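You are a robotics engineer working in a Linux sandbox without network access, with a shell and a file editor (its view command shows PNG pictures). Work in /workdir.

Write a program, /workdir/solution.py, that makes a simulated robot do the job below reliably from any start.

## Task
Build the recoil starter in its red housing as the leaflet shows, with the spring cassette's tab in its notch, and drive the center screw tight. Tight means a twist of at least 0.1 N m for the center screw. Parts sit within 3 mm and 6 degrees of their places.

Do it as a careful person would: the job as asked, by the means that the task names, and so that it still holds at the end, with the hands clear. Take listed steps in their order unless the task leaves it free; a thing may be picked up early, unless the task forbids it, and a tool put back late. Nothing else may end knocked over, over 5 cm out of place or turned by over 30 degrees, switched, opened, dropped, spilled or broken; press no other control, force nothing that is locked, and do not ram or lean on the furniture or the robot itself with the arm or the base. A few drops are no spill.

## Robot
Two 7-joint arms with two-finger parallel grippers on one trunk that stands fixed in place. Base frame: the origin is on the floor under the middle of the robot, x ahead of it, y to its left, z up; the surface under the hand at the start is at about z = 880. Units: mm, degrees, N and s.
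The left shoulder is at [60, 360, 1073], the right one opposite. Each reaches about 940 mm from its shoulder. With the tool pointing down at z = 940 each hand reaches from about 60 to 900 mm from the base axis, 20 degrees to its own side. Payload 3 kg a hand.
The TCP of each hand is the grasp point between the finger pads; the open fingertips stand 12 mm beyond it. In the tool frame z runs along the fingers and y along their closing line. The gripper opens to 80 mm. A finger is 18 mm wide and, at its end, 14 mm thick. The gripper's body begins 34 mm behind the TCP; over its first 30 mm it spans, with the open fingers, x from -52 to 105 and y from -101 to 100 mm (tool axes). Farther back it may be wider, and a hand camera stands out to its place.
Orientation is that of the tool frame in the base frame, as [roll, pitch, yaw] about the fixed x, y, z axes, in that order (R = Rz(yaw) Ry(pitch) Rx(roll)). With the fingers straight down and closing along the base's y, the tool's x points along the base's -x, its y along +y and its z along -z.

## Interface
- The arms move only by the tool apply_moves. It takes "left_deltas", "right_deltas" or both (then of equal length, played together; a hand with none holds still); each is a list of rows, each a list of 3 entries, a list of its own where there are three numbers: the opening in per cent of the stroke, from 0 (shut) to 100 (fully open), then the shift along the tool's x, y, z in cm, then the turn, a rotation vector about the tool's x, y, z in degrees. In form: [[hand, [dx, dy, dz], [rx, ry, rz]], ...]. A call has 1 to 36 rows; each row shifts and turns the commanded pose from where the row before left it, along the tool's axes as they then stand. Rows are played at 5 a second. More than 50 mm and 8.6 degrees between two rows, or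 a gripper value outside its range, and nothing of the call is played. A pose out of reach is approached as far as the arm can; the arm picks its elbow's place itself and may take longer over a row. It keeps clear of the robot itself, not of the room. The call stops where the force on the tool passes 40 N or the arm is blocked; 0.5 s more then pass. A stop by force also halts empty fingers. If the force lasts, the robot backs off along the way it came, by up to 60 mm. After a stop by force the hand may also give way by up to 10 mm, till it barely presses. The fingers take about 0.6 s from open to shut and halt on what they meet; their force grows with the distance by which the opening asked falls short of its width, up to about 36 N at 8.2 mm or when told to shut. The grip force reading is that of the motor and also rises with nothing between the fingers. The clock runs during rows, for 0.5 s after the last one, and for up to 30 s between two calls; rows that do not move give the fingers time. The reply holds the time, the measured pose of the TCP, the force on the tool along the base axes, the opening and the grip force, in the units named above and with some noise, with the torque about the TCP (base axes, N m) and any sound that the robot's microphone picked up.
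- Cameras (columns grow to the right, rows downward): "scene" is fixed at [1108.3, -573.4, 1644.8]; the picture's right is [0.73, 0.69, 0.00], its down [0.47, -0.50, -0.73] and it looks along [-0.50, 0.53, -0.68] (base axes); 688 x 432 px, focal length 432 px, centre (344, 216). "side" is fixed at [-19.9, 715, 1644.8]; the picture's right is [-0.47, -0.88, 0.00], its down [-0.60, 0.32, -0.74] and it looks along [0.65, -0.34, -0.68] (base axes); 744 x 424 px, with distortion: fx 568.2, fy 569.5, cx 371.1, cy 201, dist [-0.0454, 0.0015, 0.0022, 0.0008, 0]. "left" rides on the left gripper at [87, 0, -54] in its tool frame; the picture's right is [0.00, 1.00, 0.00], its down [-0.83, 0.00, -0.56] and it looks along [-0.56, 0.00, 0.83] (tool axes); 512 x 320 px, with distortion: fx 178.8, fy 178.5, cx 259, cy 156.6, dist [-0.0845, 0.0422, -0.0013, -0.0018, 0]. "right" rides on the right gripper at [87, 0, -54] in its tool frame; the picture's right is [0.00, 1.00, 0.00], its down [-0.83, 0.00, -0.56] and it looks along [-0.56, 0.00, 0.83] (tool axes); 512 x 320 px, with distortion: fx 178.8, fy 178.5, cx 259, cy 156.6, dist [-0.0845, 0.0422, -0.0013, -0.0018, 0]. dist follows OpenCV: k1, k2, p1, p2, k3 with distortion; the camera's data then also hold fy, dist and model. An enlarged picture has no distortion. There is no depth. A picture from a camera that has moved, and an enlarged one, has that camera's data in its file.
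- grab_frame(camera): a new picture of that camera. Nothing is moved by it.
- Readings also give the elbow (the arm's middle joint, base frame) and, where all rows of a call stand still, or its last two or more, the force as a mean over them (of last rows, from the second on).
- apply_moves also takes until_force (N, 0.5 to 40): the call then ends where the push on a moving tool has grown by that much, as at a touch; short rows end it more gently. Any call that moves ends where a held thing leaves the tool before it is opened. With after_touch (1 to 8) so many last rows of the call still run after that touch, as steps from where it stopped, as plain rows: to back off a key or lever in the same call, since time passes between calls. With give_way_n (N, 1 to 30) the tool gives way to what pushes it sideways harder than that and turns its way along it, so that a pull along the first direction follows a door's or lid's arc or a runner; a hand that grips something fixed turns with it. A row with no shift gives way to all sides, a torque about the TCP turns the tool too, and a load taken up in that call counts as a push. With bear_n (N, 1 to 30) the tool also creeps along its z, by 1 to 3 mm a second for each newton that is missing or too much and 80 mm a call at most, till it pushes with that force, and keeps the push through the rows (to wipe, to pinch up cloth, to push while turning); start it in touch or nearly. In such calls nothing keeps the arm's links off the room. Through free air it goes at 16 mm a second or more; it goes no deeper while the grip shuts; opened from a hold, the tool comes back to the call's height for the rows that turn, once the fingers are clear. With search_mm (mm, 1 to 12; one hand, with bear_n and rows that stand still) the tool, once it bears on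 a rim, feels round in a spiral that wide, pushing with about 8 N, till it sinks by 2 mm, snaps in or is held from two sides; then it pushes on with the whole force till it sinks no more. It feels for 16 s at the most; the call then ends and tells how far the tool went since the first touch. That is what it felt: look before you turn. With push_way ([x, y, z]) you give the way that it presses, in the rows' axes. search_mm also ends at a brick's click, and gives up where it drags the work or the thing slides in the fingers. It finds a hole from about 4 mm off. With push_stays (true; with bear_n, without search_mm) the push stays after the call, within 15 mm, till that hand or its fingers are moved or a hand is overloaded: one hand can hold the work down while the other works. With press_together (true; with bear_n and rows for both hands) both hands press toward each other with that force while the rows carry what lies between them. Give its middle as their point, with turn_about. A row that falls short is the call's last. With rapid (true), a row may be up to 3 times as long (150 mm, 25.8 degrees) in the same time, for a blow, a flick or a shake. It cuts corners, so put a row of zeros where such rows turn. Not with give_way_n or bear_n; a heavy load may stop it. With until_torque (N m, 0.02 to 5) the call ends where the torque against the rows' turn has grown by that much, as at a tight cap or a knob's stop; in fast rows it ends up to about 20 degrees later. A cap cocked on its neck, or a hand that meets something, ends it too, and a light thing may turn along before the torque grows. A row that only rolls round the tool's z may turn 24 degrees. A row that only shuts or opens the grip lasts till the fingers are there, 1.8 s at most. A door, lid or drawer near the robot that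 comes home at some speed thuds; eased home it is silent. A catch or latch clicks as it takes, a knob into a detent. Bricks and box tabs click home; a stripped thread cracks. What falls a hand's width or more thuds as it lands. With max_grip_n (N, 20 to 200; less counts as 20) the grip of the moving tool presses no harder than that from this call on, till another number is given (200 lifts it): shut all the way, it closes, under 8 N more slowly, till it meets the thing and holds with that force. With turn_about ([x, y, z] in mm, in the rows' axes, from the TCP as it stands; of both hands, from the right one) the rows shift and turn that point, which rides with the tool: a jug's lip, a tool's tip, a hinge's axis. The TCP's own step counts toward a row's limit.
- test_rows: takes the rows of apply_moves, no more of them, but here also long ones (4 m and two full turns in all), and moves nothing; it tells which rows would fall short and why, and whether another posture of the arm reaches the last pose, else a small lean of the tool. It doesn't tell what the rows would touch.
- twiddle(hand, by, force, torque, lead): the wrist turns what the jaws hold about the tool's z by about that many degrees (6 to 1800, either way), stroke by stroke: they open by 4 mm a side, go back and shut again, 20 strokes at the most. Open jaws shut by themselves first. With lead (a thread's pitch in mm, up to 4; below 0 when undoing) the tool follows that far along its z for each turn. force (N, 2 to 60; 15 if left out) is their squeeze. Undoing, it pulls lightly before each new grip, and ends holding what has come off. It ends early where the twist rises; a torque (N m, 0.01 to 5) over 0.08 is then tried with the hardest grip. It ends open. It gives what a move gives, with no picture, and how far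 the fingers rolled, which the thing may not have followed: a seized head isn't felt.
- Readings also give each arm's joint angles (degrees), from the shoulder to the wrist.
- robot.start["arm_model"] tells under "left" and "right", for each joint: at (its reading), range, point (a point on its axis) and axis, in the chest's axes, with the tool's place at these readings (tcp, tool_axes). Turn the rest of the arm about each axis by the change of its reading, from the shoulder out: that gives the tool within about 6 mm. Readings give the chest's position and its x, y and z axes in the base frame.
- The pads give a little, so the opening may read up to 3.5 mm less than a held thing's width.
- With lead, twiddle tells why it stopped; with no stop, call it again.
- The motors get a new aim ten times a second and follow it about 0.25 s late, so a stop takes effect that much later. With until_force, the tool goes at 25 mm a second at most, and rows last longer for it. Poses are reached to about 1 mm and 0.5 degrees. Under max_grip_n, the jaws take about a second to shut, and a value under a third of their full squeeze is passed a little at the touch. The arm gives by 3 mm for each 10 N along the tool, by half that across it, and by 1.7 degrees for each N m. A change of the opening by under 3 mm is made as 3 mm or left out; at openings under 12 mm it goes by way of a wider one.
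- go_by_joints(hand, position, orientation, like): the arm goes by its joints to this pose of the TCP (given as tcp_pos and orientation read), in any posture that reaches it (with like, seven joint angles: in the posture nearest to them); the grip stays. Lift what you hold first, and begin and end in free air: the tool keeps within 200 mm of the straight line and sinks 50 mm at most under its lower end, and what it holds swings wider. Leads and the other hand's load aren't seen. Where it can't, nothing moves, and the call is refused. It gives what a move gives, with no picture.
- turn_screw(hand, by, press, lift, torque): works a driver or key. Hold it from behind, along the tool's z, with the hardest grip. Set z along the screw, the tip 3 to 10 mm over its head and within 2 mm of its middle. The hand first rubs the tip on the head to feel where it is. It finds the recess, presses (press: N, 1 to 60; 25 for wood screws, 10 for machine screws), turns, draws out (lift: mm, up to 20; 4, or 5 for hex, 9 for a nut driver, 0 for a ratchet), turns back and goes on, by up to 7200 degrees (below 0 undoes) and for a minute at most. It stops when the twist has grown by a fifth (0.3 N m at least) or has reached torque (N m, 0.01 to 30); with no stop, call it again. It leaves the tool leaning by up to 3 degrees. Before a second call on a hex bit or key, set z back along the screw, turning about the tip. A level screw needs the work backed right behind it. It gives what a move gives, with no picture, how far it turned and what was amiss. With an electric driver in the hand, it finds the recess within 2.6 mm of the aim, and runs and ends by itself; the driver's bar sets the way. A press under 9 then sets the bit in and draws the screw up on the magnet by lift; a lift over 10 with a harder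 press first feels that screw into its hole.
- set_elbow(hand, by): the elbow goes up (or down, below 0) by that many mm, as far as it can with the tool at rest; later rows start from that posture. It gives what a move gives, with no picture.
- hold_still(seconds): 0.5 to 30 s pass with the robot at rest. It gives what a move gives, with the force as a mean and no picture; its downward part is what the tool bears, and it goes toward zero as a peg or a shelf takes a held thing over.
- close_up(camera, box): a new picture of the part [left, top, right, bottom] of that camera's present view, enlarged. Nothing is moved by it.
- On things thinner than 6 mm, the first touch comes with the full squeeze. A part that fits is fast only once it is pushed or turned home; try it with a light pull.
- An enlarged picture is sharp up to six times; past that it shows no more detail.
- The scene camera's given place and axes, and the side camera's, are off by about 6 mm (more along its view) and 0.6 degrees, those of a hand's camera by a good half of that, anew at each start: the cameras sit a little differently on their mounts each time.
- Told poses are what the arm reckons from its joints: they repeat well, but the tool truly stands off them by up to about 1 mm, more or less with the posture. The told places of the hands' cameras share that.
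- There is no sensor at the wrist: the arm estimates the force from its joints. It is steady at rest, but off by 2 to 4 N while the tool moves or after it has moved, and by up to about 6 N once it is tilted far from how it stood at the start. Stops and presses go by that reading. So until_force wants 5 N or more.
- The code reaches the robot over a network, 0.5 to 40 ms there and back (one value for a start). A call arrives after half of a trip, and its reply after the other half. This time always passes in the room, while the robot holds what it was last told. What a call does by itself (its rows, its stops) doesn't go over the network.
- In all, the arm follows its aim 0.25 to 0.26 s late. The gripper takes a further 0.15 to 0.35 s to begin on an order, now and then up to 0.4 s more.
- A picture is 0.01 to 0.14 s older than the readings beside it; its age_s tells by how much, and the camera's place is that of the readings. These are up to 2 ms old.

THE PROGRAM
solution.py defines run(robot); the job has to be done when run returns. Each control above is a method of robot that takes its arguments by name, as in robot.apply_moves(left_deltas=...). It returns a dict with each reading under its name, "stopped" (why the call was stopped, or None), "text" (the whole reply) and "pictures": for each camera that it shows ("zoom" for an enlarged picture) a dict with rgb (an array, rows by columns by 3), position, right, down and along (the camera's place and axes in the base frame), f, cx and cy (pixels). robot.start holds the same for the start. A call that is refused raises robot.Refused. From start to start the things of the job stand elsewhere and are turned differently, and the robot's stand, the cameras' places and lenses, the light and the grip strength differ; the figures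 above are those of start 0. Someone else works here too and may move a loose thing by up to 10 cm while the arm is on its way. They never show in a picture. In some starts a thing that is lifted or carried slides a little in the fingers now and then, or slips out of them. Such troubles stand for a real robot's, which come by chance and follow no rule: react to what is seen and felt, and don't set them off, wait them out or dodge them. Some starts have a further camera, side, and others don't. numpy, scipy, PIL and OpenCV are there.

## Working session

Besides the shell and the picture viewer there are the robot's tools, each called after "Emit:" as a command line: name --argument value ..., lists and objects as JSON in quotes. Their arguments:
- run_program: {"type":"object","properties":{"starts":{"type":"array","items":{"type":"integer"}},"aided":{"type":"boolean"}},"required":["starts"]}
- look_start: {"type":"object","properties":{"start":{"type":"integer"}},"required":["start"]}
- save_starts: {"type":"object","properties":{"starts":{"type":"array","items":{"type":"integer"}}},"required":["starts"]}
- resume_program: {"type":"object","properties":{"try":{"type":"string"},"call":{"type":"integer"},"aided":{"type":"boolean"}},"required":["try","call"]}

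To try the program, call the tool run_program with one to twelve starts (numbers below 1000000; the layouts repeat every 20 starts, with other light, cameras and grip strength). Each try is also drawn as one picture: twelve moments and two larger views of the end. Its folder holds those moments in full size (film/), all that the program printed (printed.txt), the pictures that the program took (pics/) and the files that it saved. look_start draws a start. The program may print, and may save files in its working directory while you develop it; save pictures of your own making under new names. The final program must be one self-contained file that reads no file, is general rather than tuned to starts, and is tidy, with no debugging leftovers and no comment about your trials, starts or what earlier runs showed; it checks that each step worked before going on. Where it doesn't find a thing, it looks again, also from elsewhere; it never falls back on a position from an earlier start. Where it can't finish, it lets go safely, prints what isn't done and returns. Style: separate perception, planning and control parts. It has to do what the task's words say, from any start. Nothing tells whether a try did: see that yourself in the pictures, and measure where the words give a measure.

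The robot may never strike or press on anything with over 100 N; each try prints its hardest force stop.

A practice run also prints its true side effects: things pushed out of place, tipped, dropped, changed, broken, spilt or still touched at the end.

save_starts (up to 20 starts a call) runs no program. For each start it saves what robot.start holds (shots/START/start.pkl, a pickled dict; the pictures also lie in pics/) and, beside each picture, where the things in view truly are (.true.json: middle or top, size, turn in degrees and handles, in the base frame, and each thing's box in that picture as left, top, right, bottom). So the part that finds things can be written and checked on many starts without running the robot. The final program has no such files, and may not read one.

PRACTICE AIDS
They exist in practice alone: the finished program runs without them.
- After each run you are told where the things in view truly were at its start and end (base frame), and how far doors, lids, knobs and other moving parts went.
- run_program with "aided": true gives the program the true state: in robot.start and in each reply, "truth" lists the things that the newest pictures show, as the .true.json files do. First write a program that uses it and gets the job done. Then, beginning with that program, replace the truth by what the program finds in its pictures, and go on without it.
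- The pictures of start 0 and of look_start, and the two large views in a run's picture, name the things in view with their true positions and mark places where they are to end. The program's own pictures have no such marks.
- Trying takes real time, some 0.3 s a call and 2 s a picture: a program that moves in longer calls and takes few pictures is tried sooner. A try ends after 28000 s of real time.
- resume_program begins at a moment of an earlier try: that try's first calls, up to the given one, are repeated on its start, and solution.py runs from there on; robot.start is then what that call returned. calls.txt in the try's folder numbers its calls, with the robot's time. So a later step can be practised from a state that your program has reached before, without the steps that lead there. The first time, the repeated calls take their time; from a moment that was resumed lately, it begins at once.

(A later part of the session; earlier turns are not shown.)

```bash
cd /workdir; ls dev dev/src; wc -l dev/src/*; cat dev/src/d_plan.py
```

```text
dev:
ba1.pkl
ba2.pkl
base.py
bench.pkl
brief.sh
build.sh
c1.py
cal.pkl
cal0.pkl
carry.py
drops.py
dropset.py
ds.py
e1.py
e10.py
e2.py
e3.py
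e4.py
e5.py
e6.py
e7.py
e8.py
e9.py
edit.py
ev.sh
fall.py
g1.py
g2.py
g3.py
g4.py
gaps.py
geo.py
hooks.py
lib.py
mkbench.py
mkdrop.sh
mkgap.sh
par.py
pecks.py
plans.py
resume.py
runbench.py
slides.py
src
src_v1
src_v2
src_v3
src_v4
src_v5
src_v6
src_v7
src_v8
strokes.py
survey.py

dev/src:
a_geometry.py
b_models.py
c_vision.py
d_plan.py
e_control.py
   277 dev/src/a_geometry.py
   292 dev/src/b_models.py
   398 dev/src/c_vision.py
   625 dev/src/d_plan.py
   824 dev/src/e_control.py
  2416 total


# ---------------------------------------------------------------------------
# Planning: what is where, and which poses the hands take
# ---------------------------------------------------------------------------

TABLE_HEIGHT = 880.0
LOOKOUT_HEIGHT = 170.0   # of the TCP over the board, for searching
CLEAR_HEIGHT = 80.0      # over the board, an empty hand passes all of the kit
SIDE_ROOM = 280.0        # a looking hand keeps within this to either side of the housing, and so over the board
CROSSING = 150.0         # a hand goes this far into the other one's half at most
SPARE = 8.0              # the open fingers are this much wider than what they take
APPROACH = 28.0          # from this far off a grasp gets its last look
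STAND_OFF = 110.0        # from this far off a hand goes straight to the other one
STROKE = 96.0            # the driver's turn at one go
TIGHT = 0.35             # the twist that the screw is seen to bear in the end
LEANS = [*range(-180, -30, 10), *range(-30, 30, 5), *range(30, 180, 10)]
PAD_SPOTS = lattice((0, -3, 3, -6, 6), (2.5, 4, 5.5, 8))  # off the pad's middle line, and back from its tip


@dataclass(eq=False)
class Item:
    """One thing on the bench: its seat on another thing, and where it was last seen."""
    part: Part
    base: object = None
    seat: np.ndarray = None
    thread: float = 0               # how far it is screwed down from that seat
    pose: np.ndarray = None
    seated: bool = False
    doubtful: bool = False          # a look-alike would have shown as well
    buried: bool = False            # it fell in beside the reel
    home: np.ndarray = None         # where it was first taken from
    whereabouts: np.ndarray = None  # where to begin searching when it is not at its pose
    refused: list = field(default_factory=list)  # tool poses from which it could not be taken
    nudged: list = field(default_factory=list)   # tool poses from which it was nudged
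    mirages: list = field(default_factory=list)  # places where it seemed to be, but was not when the hand came

    @property
    def untouched(self):
        return self.home is None and not self.refused

    @property
    def middle(self):
        return point_in(self.pose, self.part.shape.middle)

    def goal(self, like, exact=False):
        """Its seated pose; of equivalent ones, the one nearest to the given pose.

        The exact one is where it would be if its base sat just right, too.
        """
        base = self.base
        goal = (base.goal(base.pose) if exact and base.base else base.pose) @ self.seat
        spin = azimuth((inverse(goal) @ levelled(like))[:3, 0])
        period = self.part.period
        return goal @ spun(round(spin / period) * period if period else spin)

    def forget_if_doubtful(self):
        if self.pose is not None and self.doubtful:
            self.mirages.append(self.middle)
            self.pose = None

    def at_home(self):
        away = length(self.middle - point_in(self.home, self.part.shape.middle))
        return away < 20 and angle_between(axis(self.pose), axis(self.home)) < 12

    def sits(self):
        if self.base is None:
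            return True
        goal = self.goal(self.pose)
        away = self.middle - point_in(goal, self.part.shape.middle)
        away[2] -= np.clip(away[2], -self.thread, 0)
        return length(away) < 2 and difference(goal, self.pose)[1] < 4 and self.base.sits()


class Bench:
    """The things of the job, in the leaflet's order."""

    def __init__(self):
        self.housing = Item(HOUSING, seated=True)
        self.cassette = Item(CASSETTE, self.housing, pose(5 * UP))
        self.reel = Item(REEL, self.housing, pose(15 * UP))
        self.collar = Item(COLLAR, self.housing, pose(38 * UP))
        self.pawls = [Item(PAWL, self.reel, spun(spin) @ pose([*-PAWL_HOLE, 22.75])) for spin in (0, 180)]
        self.plate = Item(PLATE, self.housing, pose(48 * UP))
        self.screw = Item(SCREW, self.plate, pose(3 * UP), thread=6)
        self.driver = Item(DRIVER)
        self.layers = [[self.cassette], [self.reel], [self.collar, *self.pawls], [self.plate], [self.screw]]
        self.steps = sum(self.layers, [])
        self.items = [self.housing, *self.steps, self.driver]

    @property
    def level(self):
        """The height of the board."""
        return TABLE_HEIGHT if self.housing.pose is None else origin(self.housing.pose)[2]

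    @property
    def table(self):
        return self.level - BOARD_THICKNESS * (self.housing.pose is not None)

    @property
    def top(self):
        """The height of what is built so far."""
        return max((origin(item.pose)[2] + item.part.shape.hull[:, 2].max() for item in self.items
                    if item.seated and item.pose is not None), default=self.level + CLEAR_HEIGHT)

    @property
    def ground(self):
        """The shapes and poses of the board and the table, once the housing has shown where they are."""
        return [] if self.housing.pose is None else self.fixtures(BOARD, RACKS, TABLE)

    @property
    def thread_left(self):
        """The gap between the screw's head and the plate."""
        return max(0.0, origin(self.screw.pose)[2] + HEAD_UNDERSIDE - origin(self.plate.pose)[2] - PLATE_TOP)

    @property
    def exposed(self):
        """The seated parts that others do not cover."""
        covers = {self.cassette: [self.reel], self.reel: self.pawls, **dict.fromkeys(self.layers[2], [self.plate])}
        covered = [item for item, others in covers.items() if all(other.seated for other in others)]
        return [item for item in self.steps if item.seated and item not in covered]

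    def fixtures(self, *shapes):
        """These shapes that go with the board, each with its pose."""
        return [(shape, levelled(self.housing.pose)) for shape in shapes]

    def above(self, item):
        """The parts that go in over this one, topmost first."""
        index = [item in layer for layer in self.layers].index(True)
        return sum(self.layers[index + 1:], [])[::-1]

    def may_be_inside(self, item):
        """Whether the item has been handled and is not known to be out of the housing."""
        if item.home is None:
            return False
        return item.pose is None or length((item.middle - origin(self.housing.pose))[:2]) < WALL.radius

    def beside_reel(self, item, frame):
        """Whether the item in this pose lies in the gap round the reel, too deep for the fingers."""
        if not self.reel.seated or item in self.layers[0] + self.layers[1]:
            return False
        points = placed(inverse(self.housing.pose) @ frame, item.part.shape.hull)
        return (length(points.mean(0)[:2]) < WALL.radius - 4
                and points[:, 2].min() < FLANGE_TOP - 4 and points[:, 2].max() < FLANGE_TOP + 6)

    def is_twin(self, item, frame):
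        """Whether another part of the item's kind is known to be at this pose."""
        middle = point_in(frame, item.part.shape.middle)
        return any(length(point_in(other, shape.middle) - middle) < 8
                   for shape, other in self.besides(item) if shape is item.part.shape)

    def share_out_pawls(self):
        """The pawl nearer to the housing goes in first."""
        poses = sorted((pawl.pose for pawl in self.pawls),
                       key=lambda frame: np.inf if frame is None else difference(frame, self.housing.pose)[0])
        for pawl, frame in zip(self.pawls, poses):
            pawl.pose = frame

    def besides(self, *left_out):
        """The shapes and poses of the known things, but for these."""
        return [(item.part.shape, item.pose) for item in self.items if item.pose is not None and item not in left_out]

    def update_assembly(self, item, frame):
        """Takes a new pose of one seated thing; the others shift with it."""
        shift = origin(frame) - origin(item.pose)
        for other in self.items:
            if other.seated:
                other.pose = shifted(other.pose, shift)
        item.pose = frame

    def move_board(self, change):
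        """The board has slid, and all that is on it with it."""
        for item in self.items:
            item.pose, item.home = (None if old is None else change @ old for old in (item.pose, item.home))
            item.mirages = []


class Reach:
    """What one arm can reach, from the robot's own model of it."""

    def __init__(self, start, side):
        model = start['arm_model'][side]
        joints, pointing = np.array(model['point']), np.array(model['tool_axes'])[2]
        wrist = joints[4] - model['tcp']
        self.shoulder = np.array(start['chest position']) + joints[0] @ np.array(start['chest axes'])
        self.side = np.sign(joints[0][1])
        self.span = length(joints[3] - joints[0]) + length(joints[4] - joints[3])
        self.wrist_back, self.wrist_aside = abs(wrist @ pointing), length(np.cross(wrist, pointing))
        self.sense = np.sign(np.dot(model['axis'][6], pointing))
        self.limits = model['range'][6]

    def _flange(self, position, pointing):
        """From the shoulder to the back of the hand, and its direction across the hand."""
        arm = position - self.wrist_back * pointing - self.shoulder
        return arm, unit(arm - np.sum(arm * pointing, -1, keepdims=True) * pointing)

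    def margin(self, tools):
        """How much farther the arm could stretch."""
        arm, outward = self._flange(origin(tools), axis(tools))
        return self.span - length(arm - self.wrist_aside * outward)

    def twist(self, tools):
        """About what the last joint reads."""
        outward = self._flange(origin(tools), axis(tools))[1]
        across = np.einsum('...i,...ij->...j', outward, tools[..., :3, :3]) * [-1, 1, 0]
        return wrapped(self.sense * azimuth(across), np.mean(self.limits))

    def can_twist(self, tools):
        twist = self.twist(tools)
        return (twist > self.limits[0] + 2) & (twist < self.limits[1] - 2)

    def tool(self, position, pointing, twist):
        outward = self._flange(position, pointing)[1]
        x = -heading(self.sense * twist)[:2] @ [outward, np.cross(pointing, outward)]
        frame = pose(position)
        frame[:3, :3] = np.column_stack([x, np.cross(pointing, x), pointing])
        return frame

    def strain(self, tools, rise=0.0):
        """A cost of holding the tool so and of rising from there; infinite out of reach."""
        margin = np.minimum(self.margin(tools), self.margin(shifted(tools, rise * UP)))
        cost = (np.maximum(14 - margin, 0) / 8) ** 2 + (self.twist(tools) / 130) ** 2
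        own_side = origin(tools)[..., 1] * self.side > -CROSSING
        return np.where((margin > 2) & own_side & self.can_twist(tools), cost, np.inf)

    def within(self, tool, margin=3):
        """The tool pose, drawn toward the shoulder until it is in reach."""
        while self.margin(tool) < margin:
            tool = shifted(tool, unit(self.shoulder - origin(tool)) * [2, 2, 0])
        return tool

    def viewpoint(self, point, height, aside, turn):
        """A tool pose at this height from which the camera sees the point clear of the fingers."""
        yaw = azimuth(point - self.shoulder) + turn
        position = np.array([*point[:2], height]) + heading(yaw + 90) * aside
        return self.within(pointing_down(position, yaw - aside / 3))

    def route(self, start, end, floor, load):
        """Poses from start to end on which the hand and its load stay above the floor and the wrist unwinds."""
        points = np.vstack([finger_points(FULL_OPENING), PALM_POINTS, load])
        twists = self.twist(start), self.twist(end)
        count = 1 + int(max(difference(start, end)[0] / 60, abs(twists[1] - twists[0]) / 24,
                            angle_between(axis(start), axis(end)) / 12))
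        route = []
        for share in np.linspace(0, 1, count + 1):
            position, pointing, twist = ((1 - share) * a + share * b for a, b in
                                         ((origin(start), origin(end)), (axis(start), axis(end)), twists))
            tool = self.tool(position, unit(pointing), twist)
            tool = shifted(tool, max(0, floor - placed(tool, points)[:, 2].min()) * UP)
            route.append(self.within(tool, 20 if 0 < share < 1 else 3))
        return route + [end]


def clearance(tools, points, things, floor=-np.inf):
    """For each tool pose, the least gap of its points."""
    batches = (tools[first:first + 200] for first in range(0, len(tools), 200))
    return np.concatenate([[], *(gaps(placed(batch, points), things, floor).min(1) for batch in batches)])


def way_out(tools):
    """The steepest way up that leads along the pads."""
    closing = tools[..., :3, 1]
    return unit(UP - closing[..., 2:] * closing)


def crowding(first, second, widths):
    """For pairs of grasps on one part, a cost of the hands being so near each other; infinite if they touch."""
    costs = 0
    for relative, (own, other) in ((inverse(first) @ second, widths), (inverse(second) @ first, widths[::-1])):
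        hand = [(PALM, np.eye(4)), (finger_shape(own), FINGER_AXES)]
        fingers = clearance(relative, np.vstack([finger_points(other), finger_points(other + SPARE)]), hand)
        palm = clearance(relative, PALM_POINTS, hand)
        costs += np.where((fingers > 1) & (palm > 6), (np.maximum(4 - fingers, 0) / 1.4) ** 2, np.inf)
    return costs


class Grasps:
    """Grasps of one width on a part: a table of tool poses in the part's frame, and what each costs.

    If they go all round, each row is the one before it, turned on about the part's axis.
    """

    def __init__(self, part, width, tools, costs, all_round=False):
        self.width, self.tools, self.costs, self.all_round = width, tools, costs, all_round
        itself = [(part.shape, np.eye(4))]
        self.fingers, self.palm = (clearance(tools.reshape(-1, 4, 4), points, itself).reshape(tools.shape[:2])
                                   for points in (finger_points(width + 6), PALM_POINTS))

    def costs_at(self, frame, things, floor, spare, steepest, wanted):
        """A cost for each wanted grasp with the part in this pose; infinite where the hand has no room."""
        tools = frame @ self.tools
        tilts = angle_between(axis(tools), -UP)
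        fingers, palm = np.where(wanted & (tilts <= steepest), self.fingers, 0), self.palm.copy()
< truncated lines 363-459 >
...ng.pose)[1])
        return aside - np.clip(aside, -room, room)

    def in_reach(self, point):
        return (point[0] > 300 and abs(self.beyond(point, SIDE_ROOM)) < 170
                and any(reach.margin(pointing_down(point)) > -40 for reach in self.reach.values()))

    @property
    def straight_ahead(self):
        return np.mean([reach.shoulder + 0.9 * reach.span * X for reach in self.reach.values()], 0)

    @property
    def open_spot(self):
        """A place on the table, before the board, where both hands have room."""
        return np.array([origin(self.bench.housing.pose)[0] - 225, self.straight_ahead[1], self.bench.table])

    def free_spot(self, item):
        """The place by the open spot where no other thing lies."""
        spots, room = self.open_spot + np.outer((0, 1, -1, 2, -2), 80 * Y), 60
        for other in self.bench.items:
            if other is not item and other.pose is not None:
                room = np.minimum(room, length(spots - other.middle) - other.part.shape.radius)
        return spots[np.argmax(room)]

    def parking(self, side):
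        reach = self.reach[side]
        return pointing_down([reach.shoulder[0] + 470, reach.shoulder[1] - reach.side * 50, self.bench.level + 200])

    def retreat(self, side):
        """A place farther back and higher up than the parking place."""
        return shifted(self.parking(side), [-120, self.reach[side].side * 30, 130])

    def waiting(self, side, tool, load):
        """Where a loaded hand in this pose goes out of the way: low over the bare table."""
        reach = self.reach[side]
        place = np.array([reach.shoulder[0] + 420, reach.side * 240, origin(tool)[2]])
        tool = reach.tool(place, axis(tool), reach.twist(tool))
        return shifted(tool, (self.bench.level + 15 - placed(tool, np.vstack([load, PALM_POINTS]))[:, 2].min()) * UP)

    def intrudes(self, side, tool):
        """Whether a hand in this pose is far into the other one's half."""
        return bool(np.min(placed(tool, PALM_POINTS)[:, 1] * self.reach[side].side) < -200)

    def lookouts(self, centre):
        """Places over which to search, from the centre outward, as far as an arm gets."""
        offsets = lattice((0, -150, -300), (0, -190, 190, -380, 380, -570, 570), (0,))
        spots = offsets + [*centre[:2], self.bench.level]
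        spots = [spot for spot in spots if spot[0] > 350 and abs(self.beyond(spot, SIDE_ROOM)) < 130]
        return sorted(spots, key=lambda spot: length((spot - centre)[:2]))

    def viewpoint(self, side, point, height, aside):
        """A tool pose for a view of the point, turned round it as far as it takes to see past the housing's wall."""
        reach, housing = self.reach[side], self.bench.housing.pose
        tools = [reach.viewpoint(point, self.bench.level + height, aside, turn)
                 for turn in (0, 40, -40, 80, -80, 120, -120, 160, -160)]
        around = point + 4 * heading(np.arange(0, 360, 90))
        for tool in tools if housing is not None else ():
            local = inverse(housing) @ tool
            hidden = WALL.hides(placed(inverse(housing), around), point_in(local, CAMERA_PLACE))
            handy = tool is tools[0] or reach.can_twist(tool) and placed(local, PALM_POINTS)[:, 0].max() < 130
            if hidden.sum() < 2 and handy:
                return tool
        return tools[0]

    def obstacles(self, item):
        return self.bench.besides(item) + self.bench.fixtures(BOARD, RACKS, KEEP_OUT)

    def floor_under(self, item, frame):
        return min(self.bench.level, lowest(item.part.at_rest(frame), frame))

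    def choices(self, item, grasps, frame, spare, steepest, rise, wanted=True):
        """For each arm that can, what it costs to hold the item by these grasps in this pose and to rise from there."""
        strains = {side: reach.strain(frame @ grasps.tools, rise) for side, reach in self.reach.items()}
        wanted = wanted & np.isfinite(list(strains.values())).any(0)
        costs = grasps.costs_at(frame, self.obstacles(item), self.floor_under(item, frame), spare, steepest, wanted)
        choices = [Choice(side, grasps, costs + strain, np.zeros(costs.shape)) for side, strain in strains.items()]
        return [choice for choice in choices if choice.possible.any()]

    def takings(self, item, kinds, frame):
        """The choices for taking the item from this pose; what has failed before costs more."""
        rise = max(APPROACH, item.seated * (item.part.entry + 10))
        choices = [choice for grasps in kinds for choice in self.choices(item, grasps, frame, SPARE, 48, rise)]
        for choice, tool in itertools.product(choices, item.refused):
            distance, angle = difference(tool, (frame @ choice.grasps.tools).reshape(-1, 4, 4))
            choice.costs += 6 * np.exp(-(distance / 4) ** 2 - (angle / 25) ** 2).reshape(choice.costs.shape)
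        return choices

    def leavings(self, item, goal, steepest):
        """The choices for leaving the item at the goal."""
        rise = max(self.bench.top + 8 - lowest(item.part.shape, goal), 15)
        choices = [choice for grasps in firm_grasps(item.part)
                   for choice in self.choices(item, grasps, goal, 5, steepest, rise)]
        for choice in choices:
            if item.part.period == 0 and choice.grasps.all_round:
                costs = choice.costs
                choice.spins = (costs.argmin(0) - np.arange(len(costs))[:, None]) * 360 / len(costs)
                choice.costs = np.broadcast_to(costs.min(0), costs.shape)
        return choices

    @staticmethod
    def transfer(takings, leavings, goal):
        """The best way for one hand to bring an item to the goal, if there is one."""
        options = []
        for taking, leaving in itertools.product(takings, leavings):
            if (taking.side, taking.grasps) == (leaving.side, leaving.grasps):
                costs, grasps = taking.costs + leaving.costs, taking.grasps
                best = np.unravel_index(costs.argmin(), costs.shape)
                end = goal @ spun(leaving.spins[best])
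                options.append(Transfer(taking.side, grasps.tools[best], grasps.width, end, costs[best]))
        return cheapest(options)

    def meeting(self, grasps):
        """The best pose for a part that both hands hold by these grasps, over the open spot, and its cost."""
        across = swing(axis(grasps['right']) - axis(grasps['left']), Y)
        frames = pose(self.open_spot * [1, 1, 0], np.outer(np.arange(0, 360, 10), Y)) @ pose(turn=across)
        depths = np.min([placed(frames @ grasp, PALM_POINTS)[..., 2].min(1) for grasp in grasps.values()], 0)
        frames = shifted(frames, np.outer(self.bench.level + 30 - np.minimum(depths, -30), UP))
        costs = -depths / 50
        for side, grasp in grasps.items():
            reach, tools = self.reach[side], frames @ grasp
            costs += reach.strain(tools) + (angle_between(axis(tools), -UP) / 40) ** 2
            costs += ((reach.twist(tools) - np.mean(reach.limits)) / 110) ** 6
        return frames[costs.argmin()], costs.min()

    def relay(self, takings, leavings, goal):
        """The best way for one hand to take an item and pass it to the other, if there is one."""
        options = []
        for first, second in itertools.product(takings, leavings):
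            if first.side == second.side:
                continue
            gives, takes = first.grasps.tools[first.possible], second.grasps.tools[second.possible]
            costs = first.costs[first.possible][:, None] + second.costs[second.possible]
            costs[axis(gives) @ axis(takes).T > -0.25] = np.inf
            i, k = np.divmod(np.argsort(costs, axis=None)[:min(4000, np.isfinite(costs).sum())], len(takes))
            costs = costs[i, k] + crowding(gives[i], takes[k], (first.grasps.width, second.grasps.width))
            for best in np.argsort(costs)[:min(40, np.isfinite(costs).sum())]:
                give, take, spin = gives[i[best]], takes[k[best]], second.spins[second.possible][k[best]]
                frame, cost = self.meeting({first.side: give, second.side: take})
                options.append(Transfer(first.side, give, first.grasps.width, frame, cost + costs[best],
                                        Transfer(second.side, take, second.grasps.width, goal @ spun(spin), 0)))
        return cheapest(options)

    def delivery(self, item):
        """How the item gets to its seat: by one hand if that is easy, else from hand to hand."""
        goal = item.goal(item.pose)
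        choices = self.takings(item, firm_grasps(item.part), item.pose), self.leavings(item, goal, 30)
        direct = self.transfer(*choices, goal)
        return direct if direct and direct.cost < 35 else self.relay(*choices, goal) or direct

    def homing(self, item):
        """The best way for one hand to lay the item back where it came from, if there is one."""
        takings = self.takings(item, firm_grasps(item.part), item.pose)
        return self.transfer(takings, self.leavings(item, item.home, 48), item.home)

    def removal(self, item):
        """The best way to lay the item on the open spot so that it comes to rest there, if there is one."""
        part, spot, options = item.part, self.free_spot(item), []
        takings = self.takings(item, firm_grasps(part) + makeshift_grasps(part, item.pose), item.pose)
        limit = min((taking.costs.min() for taking in takings), default=0) + 25
        turns = [(0 * UP, 60)]
        for (rank, rest), tilt in itertools.product(enumerate(part.bare_rests), (0, 15, 30)):
            turn = swing(item.pose[:3, :3] @ rest, UP)
            turns.append((turn - unit(turn) * min(tilt, length(turn)), 5 * rank + tilt / 3))
        for (turn, drawback), yaw in itertools.product(turns, range(30, 360, 60)):
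            frame = spun(yaw) @ pose(turn=turn) @ item.pose
            goal = shifted(frame, spot - [*point_in(frame, part.shape.middle)[:2], lowest(part.shape, frame)])
            if part is DRIVER and self.driving(goal) is None:
                drawback += 50
            for taking in (taking for taking in takings if taking.costs.min() < limit):
                leavings = self.choices(item, taking.grasps, goal, 5, 48, 50, taking.costs < limit)
                option = self.transfer([taking], leavings, goal)
                if option:
                    options.append(replace(option, cost=option.cost + drawback, shrink=option.width - 2.5))
        return cheapest(options)

    @staticmethod
    def nudge_starts(item, bearing):
        """Where shut fingers stand to push the item this way, or to drag it by its top: tool pose, press and cost."""
        body, way, tips = placed(item.pose, item.part.shape.hull), heading(bearing), finger_points(0)
        crest = body[body[:, 2] > body[:, 2].max() - 1.5].mean(0)
        for yaw in bearing + np.arange(0, 360, 90):
            for aside, height in itertools.product((0, -5, 5, -10, 10), (1.5, 6)):
                place = [*item.middle[:2], body[:, 2].min() + FINGERTIP + height] + aside * heading(bearing + 90)
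                tool = pointing_down(place, yaw)
                behind = (body @ way).min() - (placed(tool, tips[tips[:, 2] > 0]) @ way).max() - 2
                yield shifted(tool, behind * way), -1, (aside / 3) ** 2 + 2 * height
            for ahead, lean in itertools.product((1, 5, 9), (0, 10, 16)):
                tool = pointing_down(crest + ahead * way - 4 * UP, yaw, lean) @ pose(-FINGERTIP * UP)
                yield tool, 1.5, 15 + ahead + lean / 2

    def nudge(self, item):
        """The best straight stroke with shut fingers that brings the item into the open, if there is one."""
        things, pitfalls = self.obstacles(item), [(REEL_GAP, self.bench.housing.pose)] if self.bench.reel.seated else []
        body, hand = placed(item.pose, item.part.shape.hull[::5]), np.vstack([finger_points(0), PALM_POINTS])
        surroundings = item.middle + np.vstack([heading(np.arange(0, 360, 20)) * radius for radius in range(12, 48, 5)])
        runs, options = np.arange(0, 81, 4), []
        for bearing in range(0, 360, 15):
            shifts = pose(np.outer(runs, heading(bearing)))
            blocked = np.mean(gaps(placed(shifts, body), things + pitfalls) < -1, 1)
            cramped = np.mean(gaps(placed(shifts, surroundings), things) < 0, 1)
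            drawback = (400 * np.maximum.accumulate(blocked) + 100 * (blocked + cramped) + runs / 60
                        + length(item.middle + origin(shifts) - self.open_spot) / 15)
            for tool, press, cost in self.nudge_starts(item, bearing):
                clear = clearance(shifts @ tool, hand, things, self.bench.table) > 0.8
                cost += sum(10 * np.exp(-(difference(tool, tried)[0] / 6) ** 2) for tried in item.nudged)
                for side, reach in self.reach.items() if clear[0] else ():
                    costs = np.maximum.accumulate(np.where(clear, reach.strain(shifts @ tool, 20), np.inf))
                    costs += np.maximum(20 - reach.margin(shifts @ pointing_down(item.middle)), 0) / 4
                    costs = np.where(runs > 10, costs + drawback + cost, np.inf)
                    goal = shifts[costs.argmin()] @ item.pose
                    options.append(Transfer(side, inverse(item.pose) @ tool, 0, goal, costs.min(), press=press))
        return cheapest(options)

    def over_screw(self, side):
        """The upright tool pose whose fingertips go round the screw's head."""
        head = point_in(self.bench.screw.pose, (HEAD_UNDERSIDE + 1.3) * UP)
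        return pointing_down(head + FINGERTIP * UP, azimuth(head - self.reach[side].shoulder))

    def driving(self, frame):
        """The best way to take the driver from this pose and stand it on the screw, at the start of a stroke."""
        head, options = point_in(self.bench.screw.pose, HEAD_TOP * UP), []
        for taking in self.takings(self.bench.driver, [jaw_grasps(DRIVER, DRIVING_JAW)], frame):
            reach, costs = self.reach[taking.side], taking.costs
            grasp = taking.grasps.tools[np.unravel_index(costs.argmin(), costs.shape)]
            yaw = azimuth(head - reach.shoulder) - 15 * reach.side + STROKE / 2
            goal = pose(head) @ spun(yaw - azimuth(axis(grasp)))
            strain = reach.strain(goal @ spun([0, -STROKE]) @ grasp, 20).sum()
            options.append(Transfer(taking.side, grasp, DRIVING_JAW.width, goal, costs.min() + strain))
        return cheapest(options)

    def side_views(self, side, point):
        """Two tool poses from which a hand sees a point that the other hand stands over."""
        reach = self.reach[side]
        bearings = azimuth(reach.shoulder - point) - reach.side * np.array([15, 52])
        return [reach.within(pointing_down(point + heading(bearing) * away + 80 * UP, bearing + 180, 12))
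                for bearing, away in zip(bearings, (160, 190))]
```

```bash
cd /workdir; sed -n 1,430p dev/src/e_control.py
```

```text
# ---------------------------------------------------------------------------
# Control: the arms, and the steps of the job
# ---------------------------------------------------------------------------

PATIENCE = 30     # for the setbacks in one step
LIKELY = 0.3      # a wide view's likeness that is worth a closer look
PLAUSIBLE = 0.42  # the support at which a thing may be what is looked for
DISTINCT = 0.56   # the support that no look-alike reaches
CERTAIN = 0.5     # the support at which a thing that is followed is believed to be there
FAINT = 0.35      # below this support, it is not where it was expected
ASIDES = (-55, 55)
OUT_OF_REACH = 'out of reach'
PECKS = np.vstack([np.zeros(3), 0.7 * heading(np.array([0, 120, 240])), 1.3 * heading(np.array([60, 180, 300]))])


class Setback(Exception):
    """Something went wrong that another attempt may mend."""
    weight = 1


class Stuck(Setback):
    """A thing cannot be found, or cannot be got at."""
    weight = 6

    def __init__(self, item, trouble):
        super().__init__(f'the {item.part.name} {trouble}')
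        self.item = item


class Slid(Setback):
    """What a part is to go onto is not where it was."""

    def __init__(self, item):
        super().__init__(f'the {item.part.name} is no longer where it was')


class Unfinished(Exception):
    """The job cannot go on."""


class Body:
    """The robot, with the newest of each of its readings."""

    def __init__(self, robot):
        self.robot, self.readings = robot, dict(robot.start)

    def call(self, control, **arguments):
        try:
            reply = getattr(self.robot, control)(**arguments)
        except self.robot.Refused as refusal:
            raise Setback(f'{control} was refused: {refusal}') from refusal
        self.readings.update(reply)
        return reply


@dataclass
class Hold:
    """What a hand holds: its pose in the tool frame, the opening on it, and where it came from."""
    item: Item
    frame: np.ndarray
    opening: float
    source: np.ndarray


class Arm:
    """One arm with its gripper and its camera."""

    def __init__(self, body, side):
        self.body, self.side = body, side
        self.lens = body.robot.start['pictures'][side]
        self.told_mount = inverse(self.pose) @ camera_pose(self.lens)
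        self.mount, self.white = self.told_mount, None
        self.aim, self.gap, self.hold = self.pose, self.opening, None

    def reading(self, name):
        return self.body.readings[f'{self.side}_{name}']

    @property
    def pose(self):
        turn = Rotation.from_euler('xyz', self.reading('orientation'), degrees=True)
        return pose(self.reading('tcp_pos'), turn.as_rotvec(degrees=True))

    @property
    def opening(self):
        return self.reading('opening')

    @property
    def load(self):
        """Points all over what the hand holds, in the tool frame."""
        return placed(self.hold.frame, self.hold.item.part.shape.hull) if self.hold else np.zeros((0, 3))

    def row(self, shift=(0, 0, 0), turn=(0, 0, 0)):
        per_cent = min(100, 100 * self.gap / FULL_OPENING)
        return [float(per_cent), [float(value) / 10 for value in shift], [float(value) for value in turn]]

    def play(self, rows, end=None, **options):
        """Plays rows that lead to this end and tells why they stopped, if they did; a lost load is a setback."""
        reply = self.body.call('apply_moves', **{f'{self.side}_deltas': rows}, **options)
        end = self.aim if end is None else end
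        short, off = OUT_OF_REACH in reply['text'], max(difference(end, self.pose)) > 4
        stopped = reply['stopped'] or (OUT_OF_REACH if short and off else None)
        self.aim = self.pose if stopped or short or off or 'bear_n' in options else end
        if self.hold and (self.opening < self.hold.opening - 4 or 'left the tool' in (stopped or '')):
            item, self.hold = self.hold.item, None
            item.pose = None
            item.whereabouts = origin(self.pose)
            self.grip(self.opening + SPARE)
            raise Setback(f'the {item.part.name} slipped out of the fingers')
        return stopped

    def move(self, *tools, step=40.0, swing=8.0, **options):
        """Goes through these tool poses in straight lines; the step and the swing are per row."""
        while tools:
            tools = [tool for leg in zip((self.aim, *tools), tools) for tool in between(*leg, step, swing)]
            chunk, tools = tools[:36], tools[36:]
            changes = [inverse(start) @ end for start, end in zip((self.aim, *chunk), chunk)]
            stopped = self.play([self.row(origin(change), turn_of(change)) for change in changes], chunk[-1], **options)
            if stopped:
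                return stopped
        return None

    def shift(self, offset, **options):
        return self.move(shifted(self.aim, offset), **options)

    def rise(self, height):
        """Goes straight up by this much, however hard the tool was pushed down before."""
        tool = shifted(self.pose, height * UP)
        for _ in range(3):
            if origin(self.pose)[2] < origin(tool)[2] - 4:
                self.move(tool, step=2)

    def settle(self, tool, point=FINGERTIP * UP):
        """Goes to a pose and works off the error at one point of the tool.

        Each correction comes with a small rise, which frees the joints' friction.
        """
        if self.move(tool, step=5, until_force=15):
            self.shift(5 * UP)
            raise Setback(f'the {self.side} hand met something')
        for _ in range(5):
            miss, turn = point_in(tool, point) - point_in(self.pose, point), turn_of(tool @ inverse(self.pose))
            if length(miss[:2]) < 0.25 and abs(miss[2]) < 0.6 and length(turn) < 0.6:
                break
            better = shifted(turned(self.aim, 0.7 * turn * (length(turn) > 0.3), point_in(self.aim, point)), 0.7 * miss)
            self.move(shifted(better, 3 * UP), better)
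        if difference(self.pose, tool)[0] > 3:
            raise Setback(f'the {self.side} hand did not get to its place')
        self.aim = tool

    def grip(self, gap, **options):
        """Opens or shuts the fingers and waits till they stand still."""
        self.gap = gap
        for _ in range(4):
            before = self.opening
            self.play([self.row()] * 3, **options)
            if abs(self.opening - before) < 0.3 or abs(self.opening - gap) < 1:
                break

    def pause(self):
        """Stands still for a moment, and so notices a lost load."""
        self.play([self.row()])

    def release(self, gap):
        self.hold = None
        self.grip(gap)

    def twiddle(self, turns, lead):
        """Turns what stands between the fingers; tells whether it became too hard."""
        reply = self.body.call('twiddle', hand=self.side, by=float(360 * turns), lead=lead, force=15)
        self.aim, self.gap = self.pose, self.opening
        return 'too hard' in reply['text']

    @property
    def wound_up(self):
        """Whether the upper arm has turned over, which leaves the shoulder little room to move."""
        return abs(self.reading('joint angles')[2]) > 75

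    @property
    def overstretched(self):
        """Whether the elbow has gone through straight, from where rows cannot draw the arm in."""
        return self.reading('joint angles')[3] < 15

    def go_by_joints(self, tool, posture):
        orientation = Rotation.from_matrix(tool[:3, :3]).as_euler('xyz', degrees=True)
        self.body.call('go_by_joints', hand=self.side, position=origin(tool).tolist(),
                       orientation=orientation.tolist(), like=posture)
        self.aim = self.pose

    def unwind(self, tool):
        """Goes to this pose in the posture that the arm had at first."""
        self.go_by_joints(tool, list(self.body.robot.start[f'{self.side}_joint angles']))

    def draw_in(self, tool):
        """Goes to this pose, a little nearer to the shoulder, whichever way the elbow is bent."""
        if self.move(tool, step=10) and self.overstretched:
            posture = list(self.reading('joint angles'))
            self.go_by_joints(tool, [*posture[:3], 60, *posture[4:]])

    @property
    def torque(self):
        """The twist on the hand about the vertical."""
        return self.reading('moment')[2]

    def picture(self, point, radius):
        """An enlarged picture of what is round a point."""
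        local = point_in(inverse(self.pose @ self.mount), point)
        focal, depth = self.lens['f'], max(local[2], 20)
        flat = np.clip(local[:2] / depth, -1.3, 1.3)
        k1, k2 = self.lens.get('dist', (0, 0))[:2]
        centre = [self.lens['cx'], self.lens['cy']] + focal * flat * (1 + k1 * flat @ flat + k2 * (flat @ flat) ** 2)
        size = np.array(self.lens['rgb'].shape[1::-1])
        half = size / 2 * np.clip(2 * radius * focal * np.hypot(1, flat[1]) / depth / size[1], 1 / 6, 1)
        centre = np.clip(centre, half, size - half)
        box = [int(round(value)) for value in (*(centre - half), *(centre + half))]
        return self.body.call('close_up', camera=self.side, box=box)['pictures']['zoom']

    @property
    def fingers(self):
        """The fingers, as things that block a view."""
        return [(finger_shape(self.opening), self.pose @ FINGER_AXES)]

    def view(self, point, radius):
        picture = self.picture(point, radius)
        return View(picture, camera_pose(picture) @ inverse(self.told_mount) @ self.mount, self.white, self.fingers)

    def calibrate(self):
        """Learns from the fingers how the camera sits; tells whether they showed well."""
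        pictures, openings = [], []
        for gap, sides in ((76, (-44, 44)), (18, (0,))):
            self.grip(gap)
            pictures += [self.picture(point_in(self.pose, (0, side, 2)), 16.5) for side in sides]
            openings += [self.opening] * len(sides)
        self.mount, self.white, support = calibrate(pictures, openings, self.told_mount)
        self.gap = FULL_OPENING
        return support > CERTAIN


class Crew:
    """Both arms, on routes over the kit and out of each other's way."""

    def __init__(self, robot):
        self.body, self.bench = Body(robot), Bench()
        self.planner = Planner(robot.start, self.bench)
        self.arms = {side: Arm(self.body, side) for side in self.planner.reach}

    def reach(self, arm):
        return self.planner.reach[arm.side]

    def other(self, arm):
        return next(other for other in self.arms.values() if other is not arm)

    def nearer(self, point):
        """Of the free arms, the one nearer to the point."""
        arm = self.arms[self.planner.nearer_arm(point)]
        return self.other(arm) if arm.hold else arm

    def cross(self, arm, tool):
        """Rises, crosses over to a tool pose and sinks to it; tells why it stopped, if it did."""
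        route = self.reach(arm).route(arm.aim, tool, self.bench.top + 10, arm.load)
        pace = {'step': 25, 'swing': 5} if arm.hold else {}
        for leg, options in ((route[:1], {'step': 15}), (route[1:-1], pace), (route[-1:], {'step': 10})):
            stopped = sum(difference(arm.aim, leg[-1])) > 1.5 and arm.move(*leg, **options)
            if stopped:
                return stopped
        return None

    def travel(self, arm, tool, alone=True):
        """Goes to a tool pose; where the arm falls short, it draws in and goes on from there."""
        if alone:
            self.park(self.other(arm), self.planner.intrudes(arm.side, tool))
        if alone and not arm.hold:
            self.unwind(arm)
        for _ in range(3):
            stopped = self.cross(arm, tool)
            if stopped != OUT_OF_REACH:
                break
            arm.draw_in(self.reach(arm).within(shifted(arm.aim, 10 * UP), 30))
            self.unwind(arm)
        if stopped:
            arm.shift(30 * UP, step=5)
            raise Setback(f'the {arm.side} hand was stopped on its way')

    def unwind(self, arm):
        """Gives a wound-up arm its plain posture again, well away from everything."""
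        if arm.wound_up:
            retreat = self.planner.retreat(arm.side)
            self.cross(arm, retreat)
            if origin(arm.pose)[2] > self.bench.level + 160:
                with suppress(Setback):
                    arm.unwind(retreat)

    def park(self, arm, far=False):
        places = [self.planner.parking(arm.side), self.planner.retreat(arm.side)][far:]
        if arm.hold:
            places = [self.planner.waiting(arm.side, arm.aim, arm.load)]
        if all(difference(arm.aim, place)[0] > 30 for place in places):
            self.travel(arm, places[0], alone=False)


class Scout:
    """Moves the cameras about, and keeps the bench's poses up to date."""

    def __init__(self, crew):
        self.crew, self.bench, self.planner = crew, crew.bench, crew.planner

    def calibrate(self):
        for arm in self.crew.arms.values():
            for yaw, lean in ((0, -30), (40, -10), (-40, -10)):
                self.crew.travel(arm, pointing_down(origin(self.planner.parking(arm.side)), yaw, lean), alone=False)
                if arm.calibrate():
                    break

    def views(self, arm, point, radii, height=CLEAR_HEIGHT + FINGERTIP, asides=ASIDES):
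        """Views of a point, of each radius, from each side."""
        views = []
        for aside in np.subtract(asides, self.planner.beyond(point, SIDE_ROOM - np.ptp(asides) / 2)):
            self.crew.travel(arm, self.planner.viewpoint(arm.side, point, height, aside))
            views += [arm.view(point, radius) for radius in radii]
        return views

    def overview(self, spot, radius=130):
        return self.views(self.crew.nearer(spot), spot, [radius], LOOKOUT_HEIGHT, [0])[0]

    def examine(self, item, frame, tidy):
        """Has a close look at what seems to be the item in this pose."""
        part, middle = item.part, point_in(frame, item.part.shape.middle)
        views = self.views(self.crew.nearer(middle), middle, [min(part.shape.radius + 15, 115)])
        found = identify(part, tidy, views, frame, self.bench.besides(item), self.bench.ground)
        if part is HOUSING:
            found.pose = oriented_housing(views, found.pose)
        if any(length(mirage - middle) < part.shape.radius + 20 for mirage in item.mirages):
            found.support -= 0.15
        found.support += 0.15 * self.bench.beside_reel(item, found.pose) - self.bench.is_twin(item, found.pose)
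        return found

    def pick_out(self, item, views, tidy):
        """Examines what looks most like the item in these wide views; returns the best fit."""
        bench, best = self.bench, Fit(None, 0.0)
        guesses = [pair for view in views
                   for pair in guess(item.part, tidy, view, bench.table, bench.besides(item), bench.ground)
                   if pair[1] > LIKELY and self.planner.in_reach(origin(pair[0]))]
        for frame, _ in sorted(guesses, key=lambda pair: -pair[1])[:6]:
            with suppress(Setback):
                best = max(best, self.examine(item, frame, tidy))
            if best.support > DISTINCT:
                break
        return best

    def search(self, item, spots, tidy=False):
        """Looks over these spots until the item is found.

        The longer that takes, the less support will do; but a sighting far from where the item was lost counts less.
        """
        item.pose, best = None, Fit(None, 0.0)
        for count, spot in enumerate(spots):
            with suppress(Setback):
                found = self.pick_out(item, [self.overview(spot)], tidy)
                if found.pose is not None and item.whereabouts is not None:
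                    found.support -= np.clip((length((origin(found.pose) - item.whereabouts)[:2]) - 150) / 1500, 0, 0.1)
                best = max(best, found)
            if best.support > max(DISTINCT - 0.025 * count, PLAUSIBLE):
                item.pose, item.doubtful = best.pose, best.support < DISTINCT
                return
        item.mirages = []
        raise Stuck(item, 'is nowhere to be seen')

    def locate(self, item):
        """Finds the item where it was last seen, or else round about."""
        if item.seated and self.confirm(item):
            return
        if item.pose is not None:
            if not item.doubtful:
                item.whereabouts = item.middle
            found = self.examine(item, item.pose, item.untouched)
            stayed = length(point_in(found.pose, item.part.shape.middle) - item.middle) < 4
            if found.support > (PLAUSIBLE if stayed else DISTINCT):
                item.pose = found.pose
                return
        centre = origin(self.bench.housing.pose) if item.whereabouts is None else item.whereabouts
        self.search(item, self.planner.lookouts(centre))

    def survey(self):
        """Finds the housing, and then what lies beside it, from large to small."""
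        picture = self.crew.body.robot.start['pictures']['scene']
        hints = guess(HOUSING, True, View(picture, camera_pose(picture), np.full(3, 200)), TABLE_HEIGHT, [], [])
        spots = [origin(frame) for frame, _ in hints if self.planner.in_reach(origin(frame))]
        self.search(self.bench.housing, spots[:2] + self.planner.lookouts(self.planner.straight_ahead), True)
        views = [self.overview(origin(self.bench.housing.pose) + side * 200 * Y) for side in (1, -1)]
        for item in sorted(self.bench.items[1:], key=lambda item: -item.part.shape.radius):
            found = self.pick_out(item, views, True)
            item.pose = found.pose if found.support > PLAUSIBLE else None
        self.bench.share_out_pawls()

    def refit_base(self, item, views, frame):
        """Measures what the item sits on or is to sit on, with the item in this pose."""
        base, others = item.base, [*self.bench.besides(item.base, item), (item.part.shape, frame)]
        slack = 1.5, 1.5, 0.3, 1.5 * bool(base.part.period)
        found = track(base.part.shape, views, levelled(base.pose), others, slack)
        if found.support < CERTAIN:
            raise Slid(base)
        self.bench.update_assembly(base, found.pose)

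    def inspect(self, item):
        """Measures an item that was put on its seat, and what it sits on; tells whether it showed there."""
        part, housing, views = item.part, self.bench.housing, []
        for aside in ASIDES:
            pair = self.views(self.crew.nearer(item.middle), item.middle, (part.shape.radius + 10, 88), asides=[aside])
            align(pair, HOUSING.shape, housing.pose, self.bench.besides(housing))
            views += pair
        if item.base is not housing:
            self.refit_base(item, views, item.pose)
        others = self.bench.besides(item)
        found = track(part.at_rest(item.pose), views, item.pose, others, (1.5, 2, 2, 3 * bool(part.period)))
        found = respun(part, views, found, others)
        item.pose = found.pose
        return found.support > CERTAIN

    def confirm(self, item):
        """Looks whether the item sits in its place."""
        item.seated = True
        try:
            item.seated = self.inspect(item) and item.sits()
        except Setback:
            item.seated = False
        return item.seated

    def follow_board(self):
        """Looks whether the housing is still where it was; if not, the whole board has slid."""
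```

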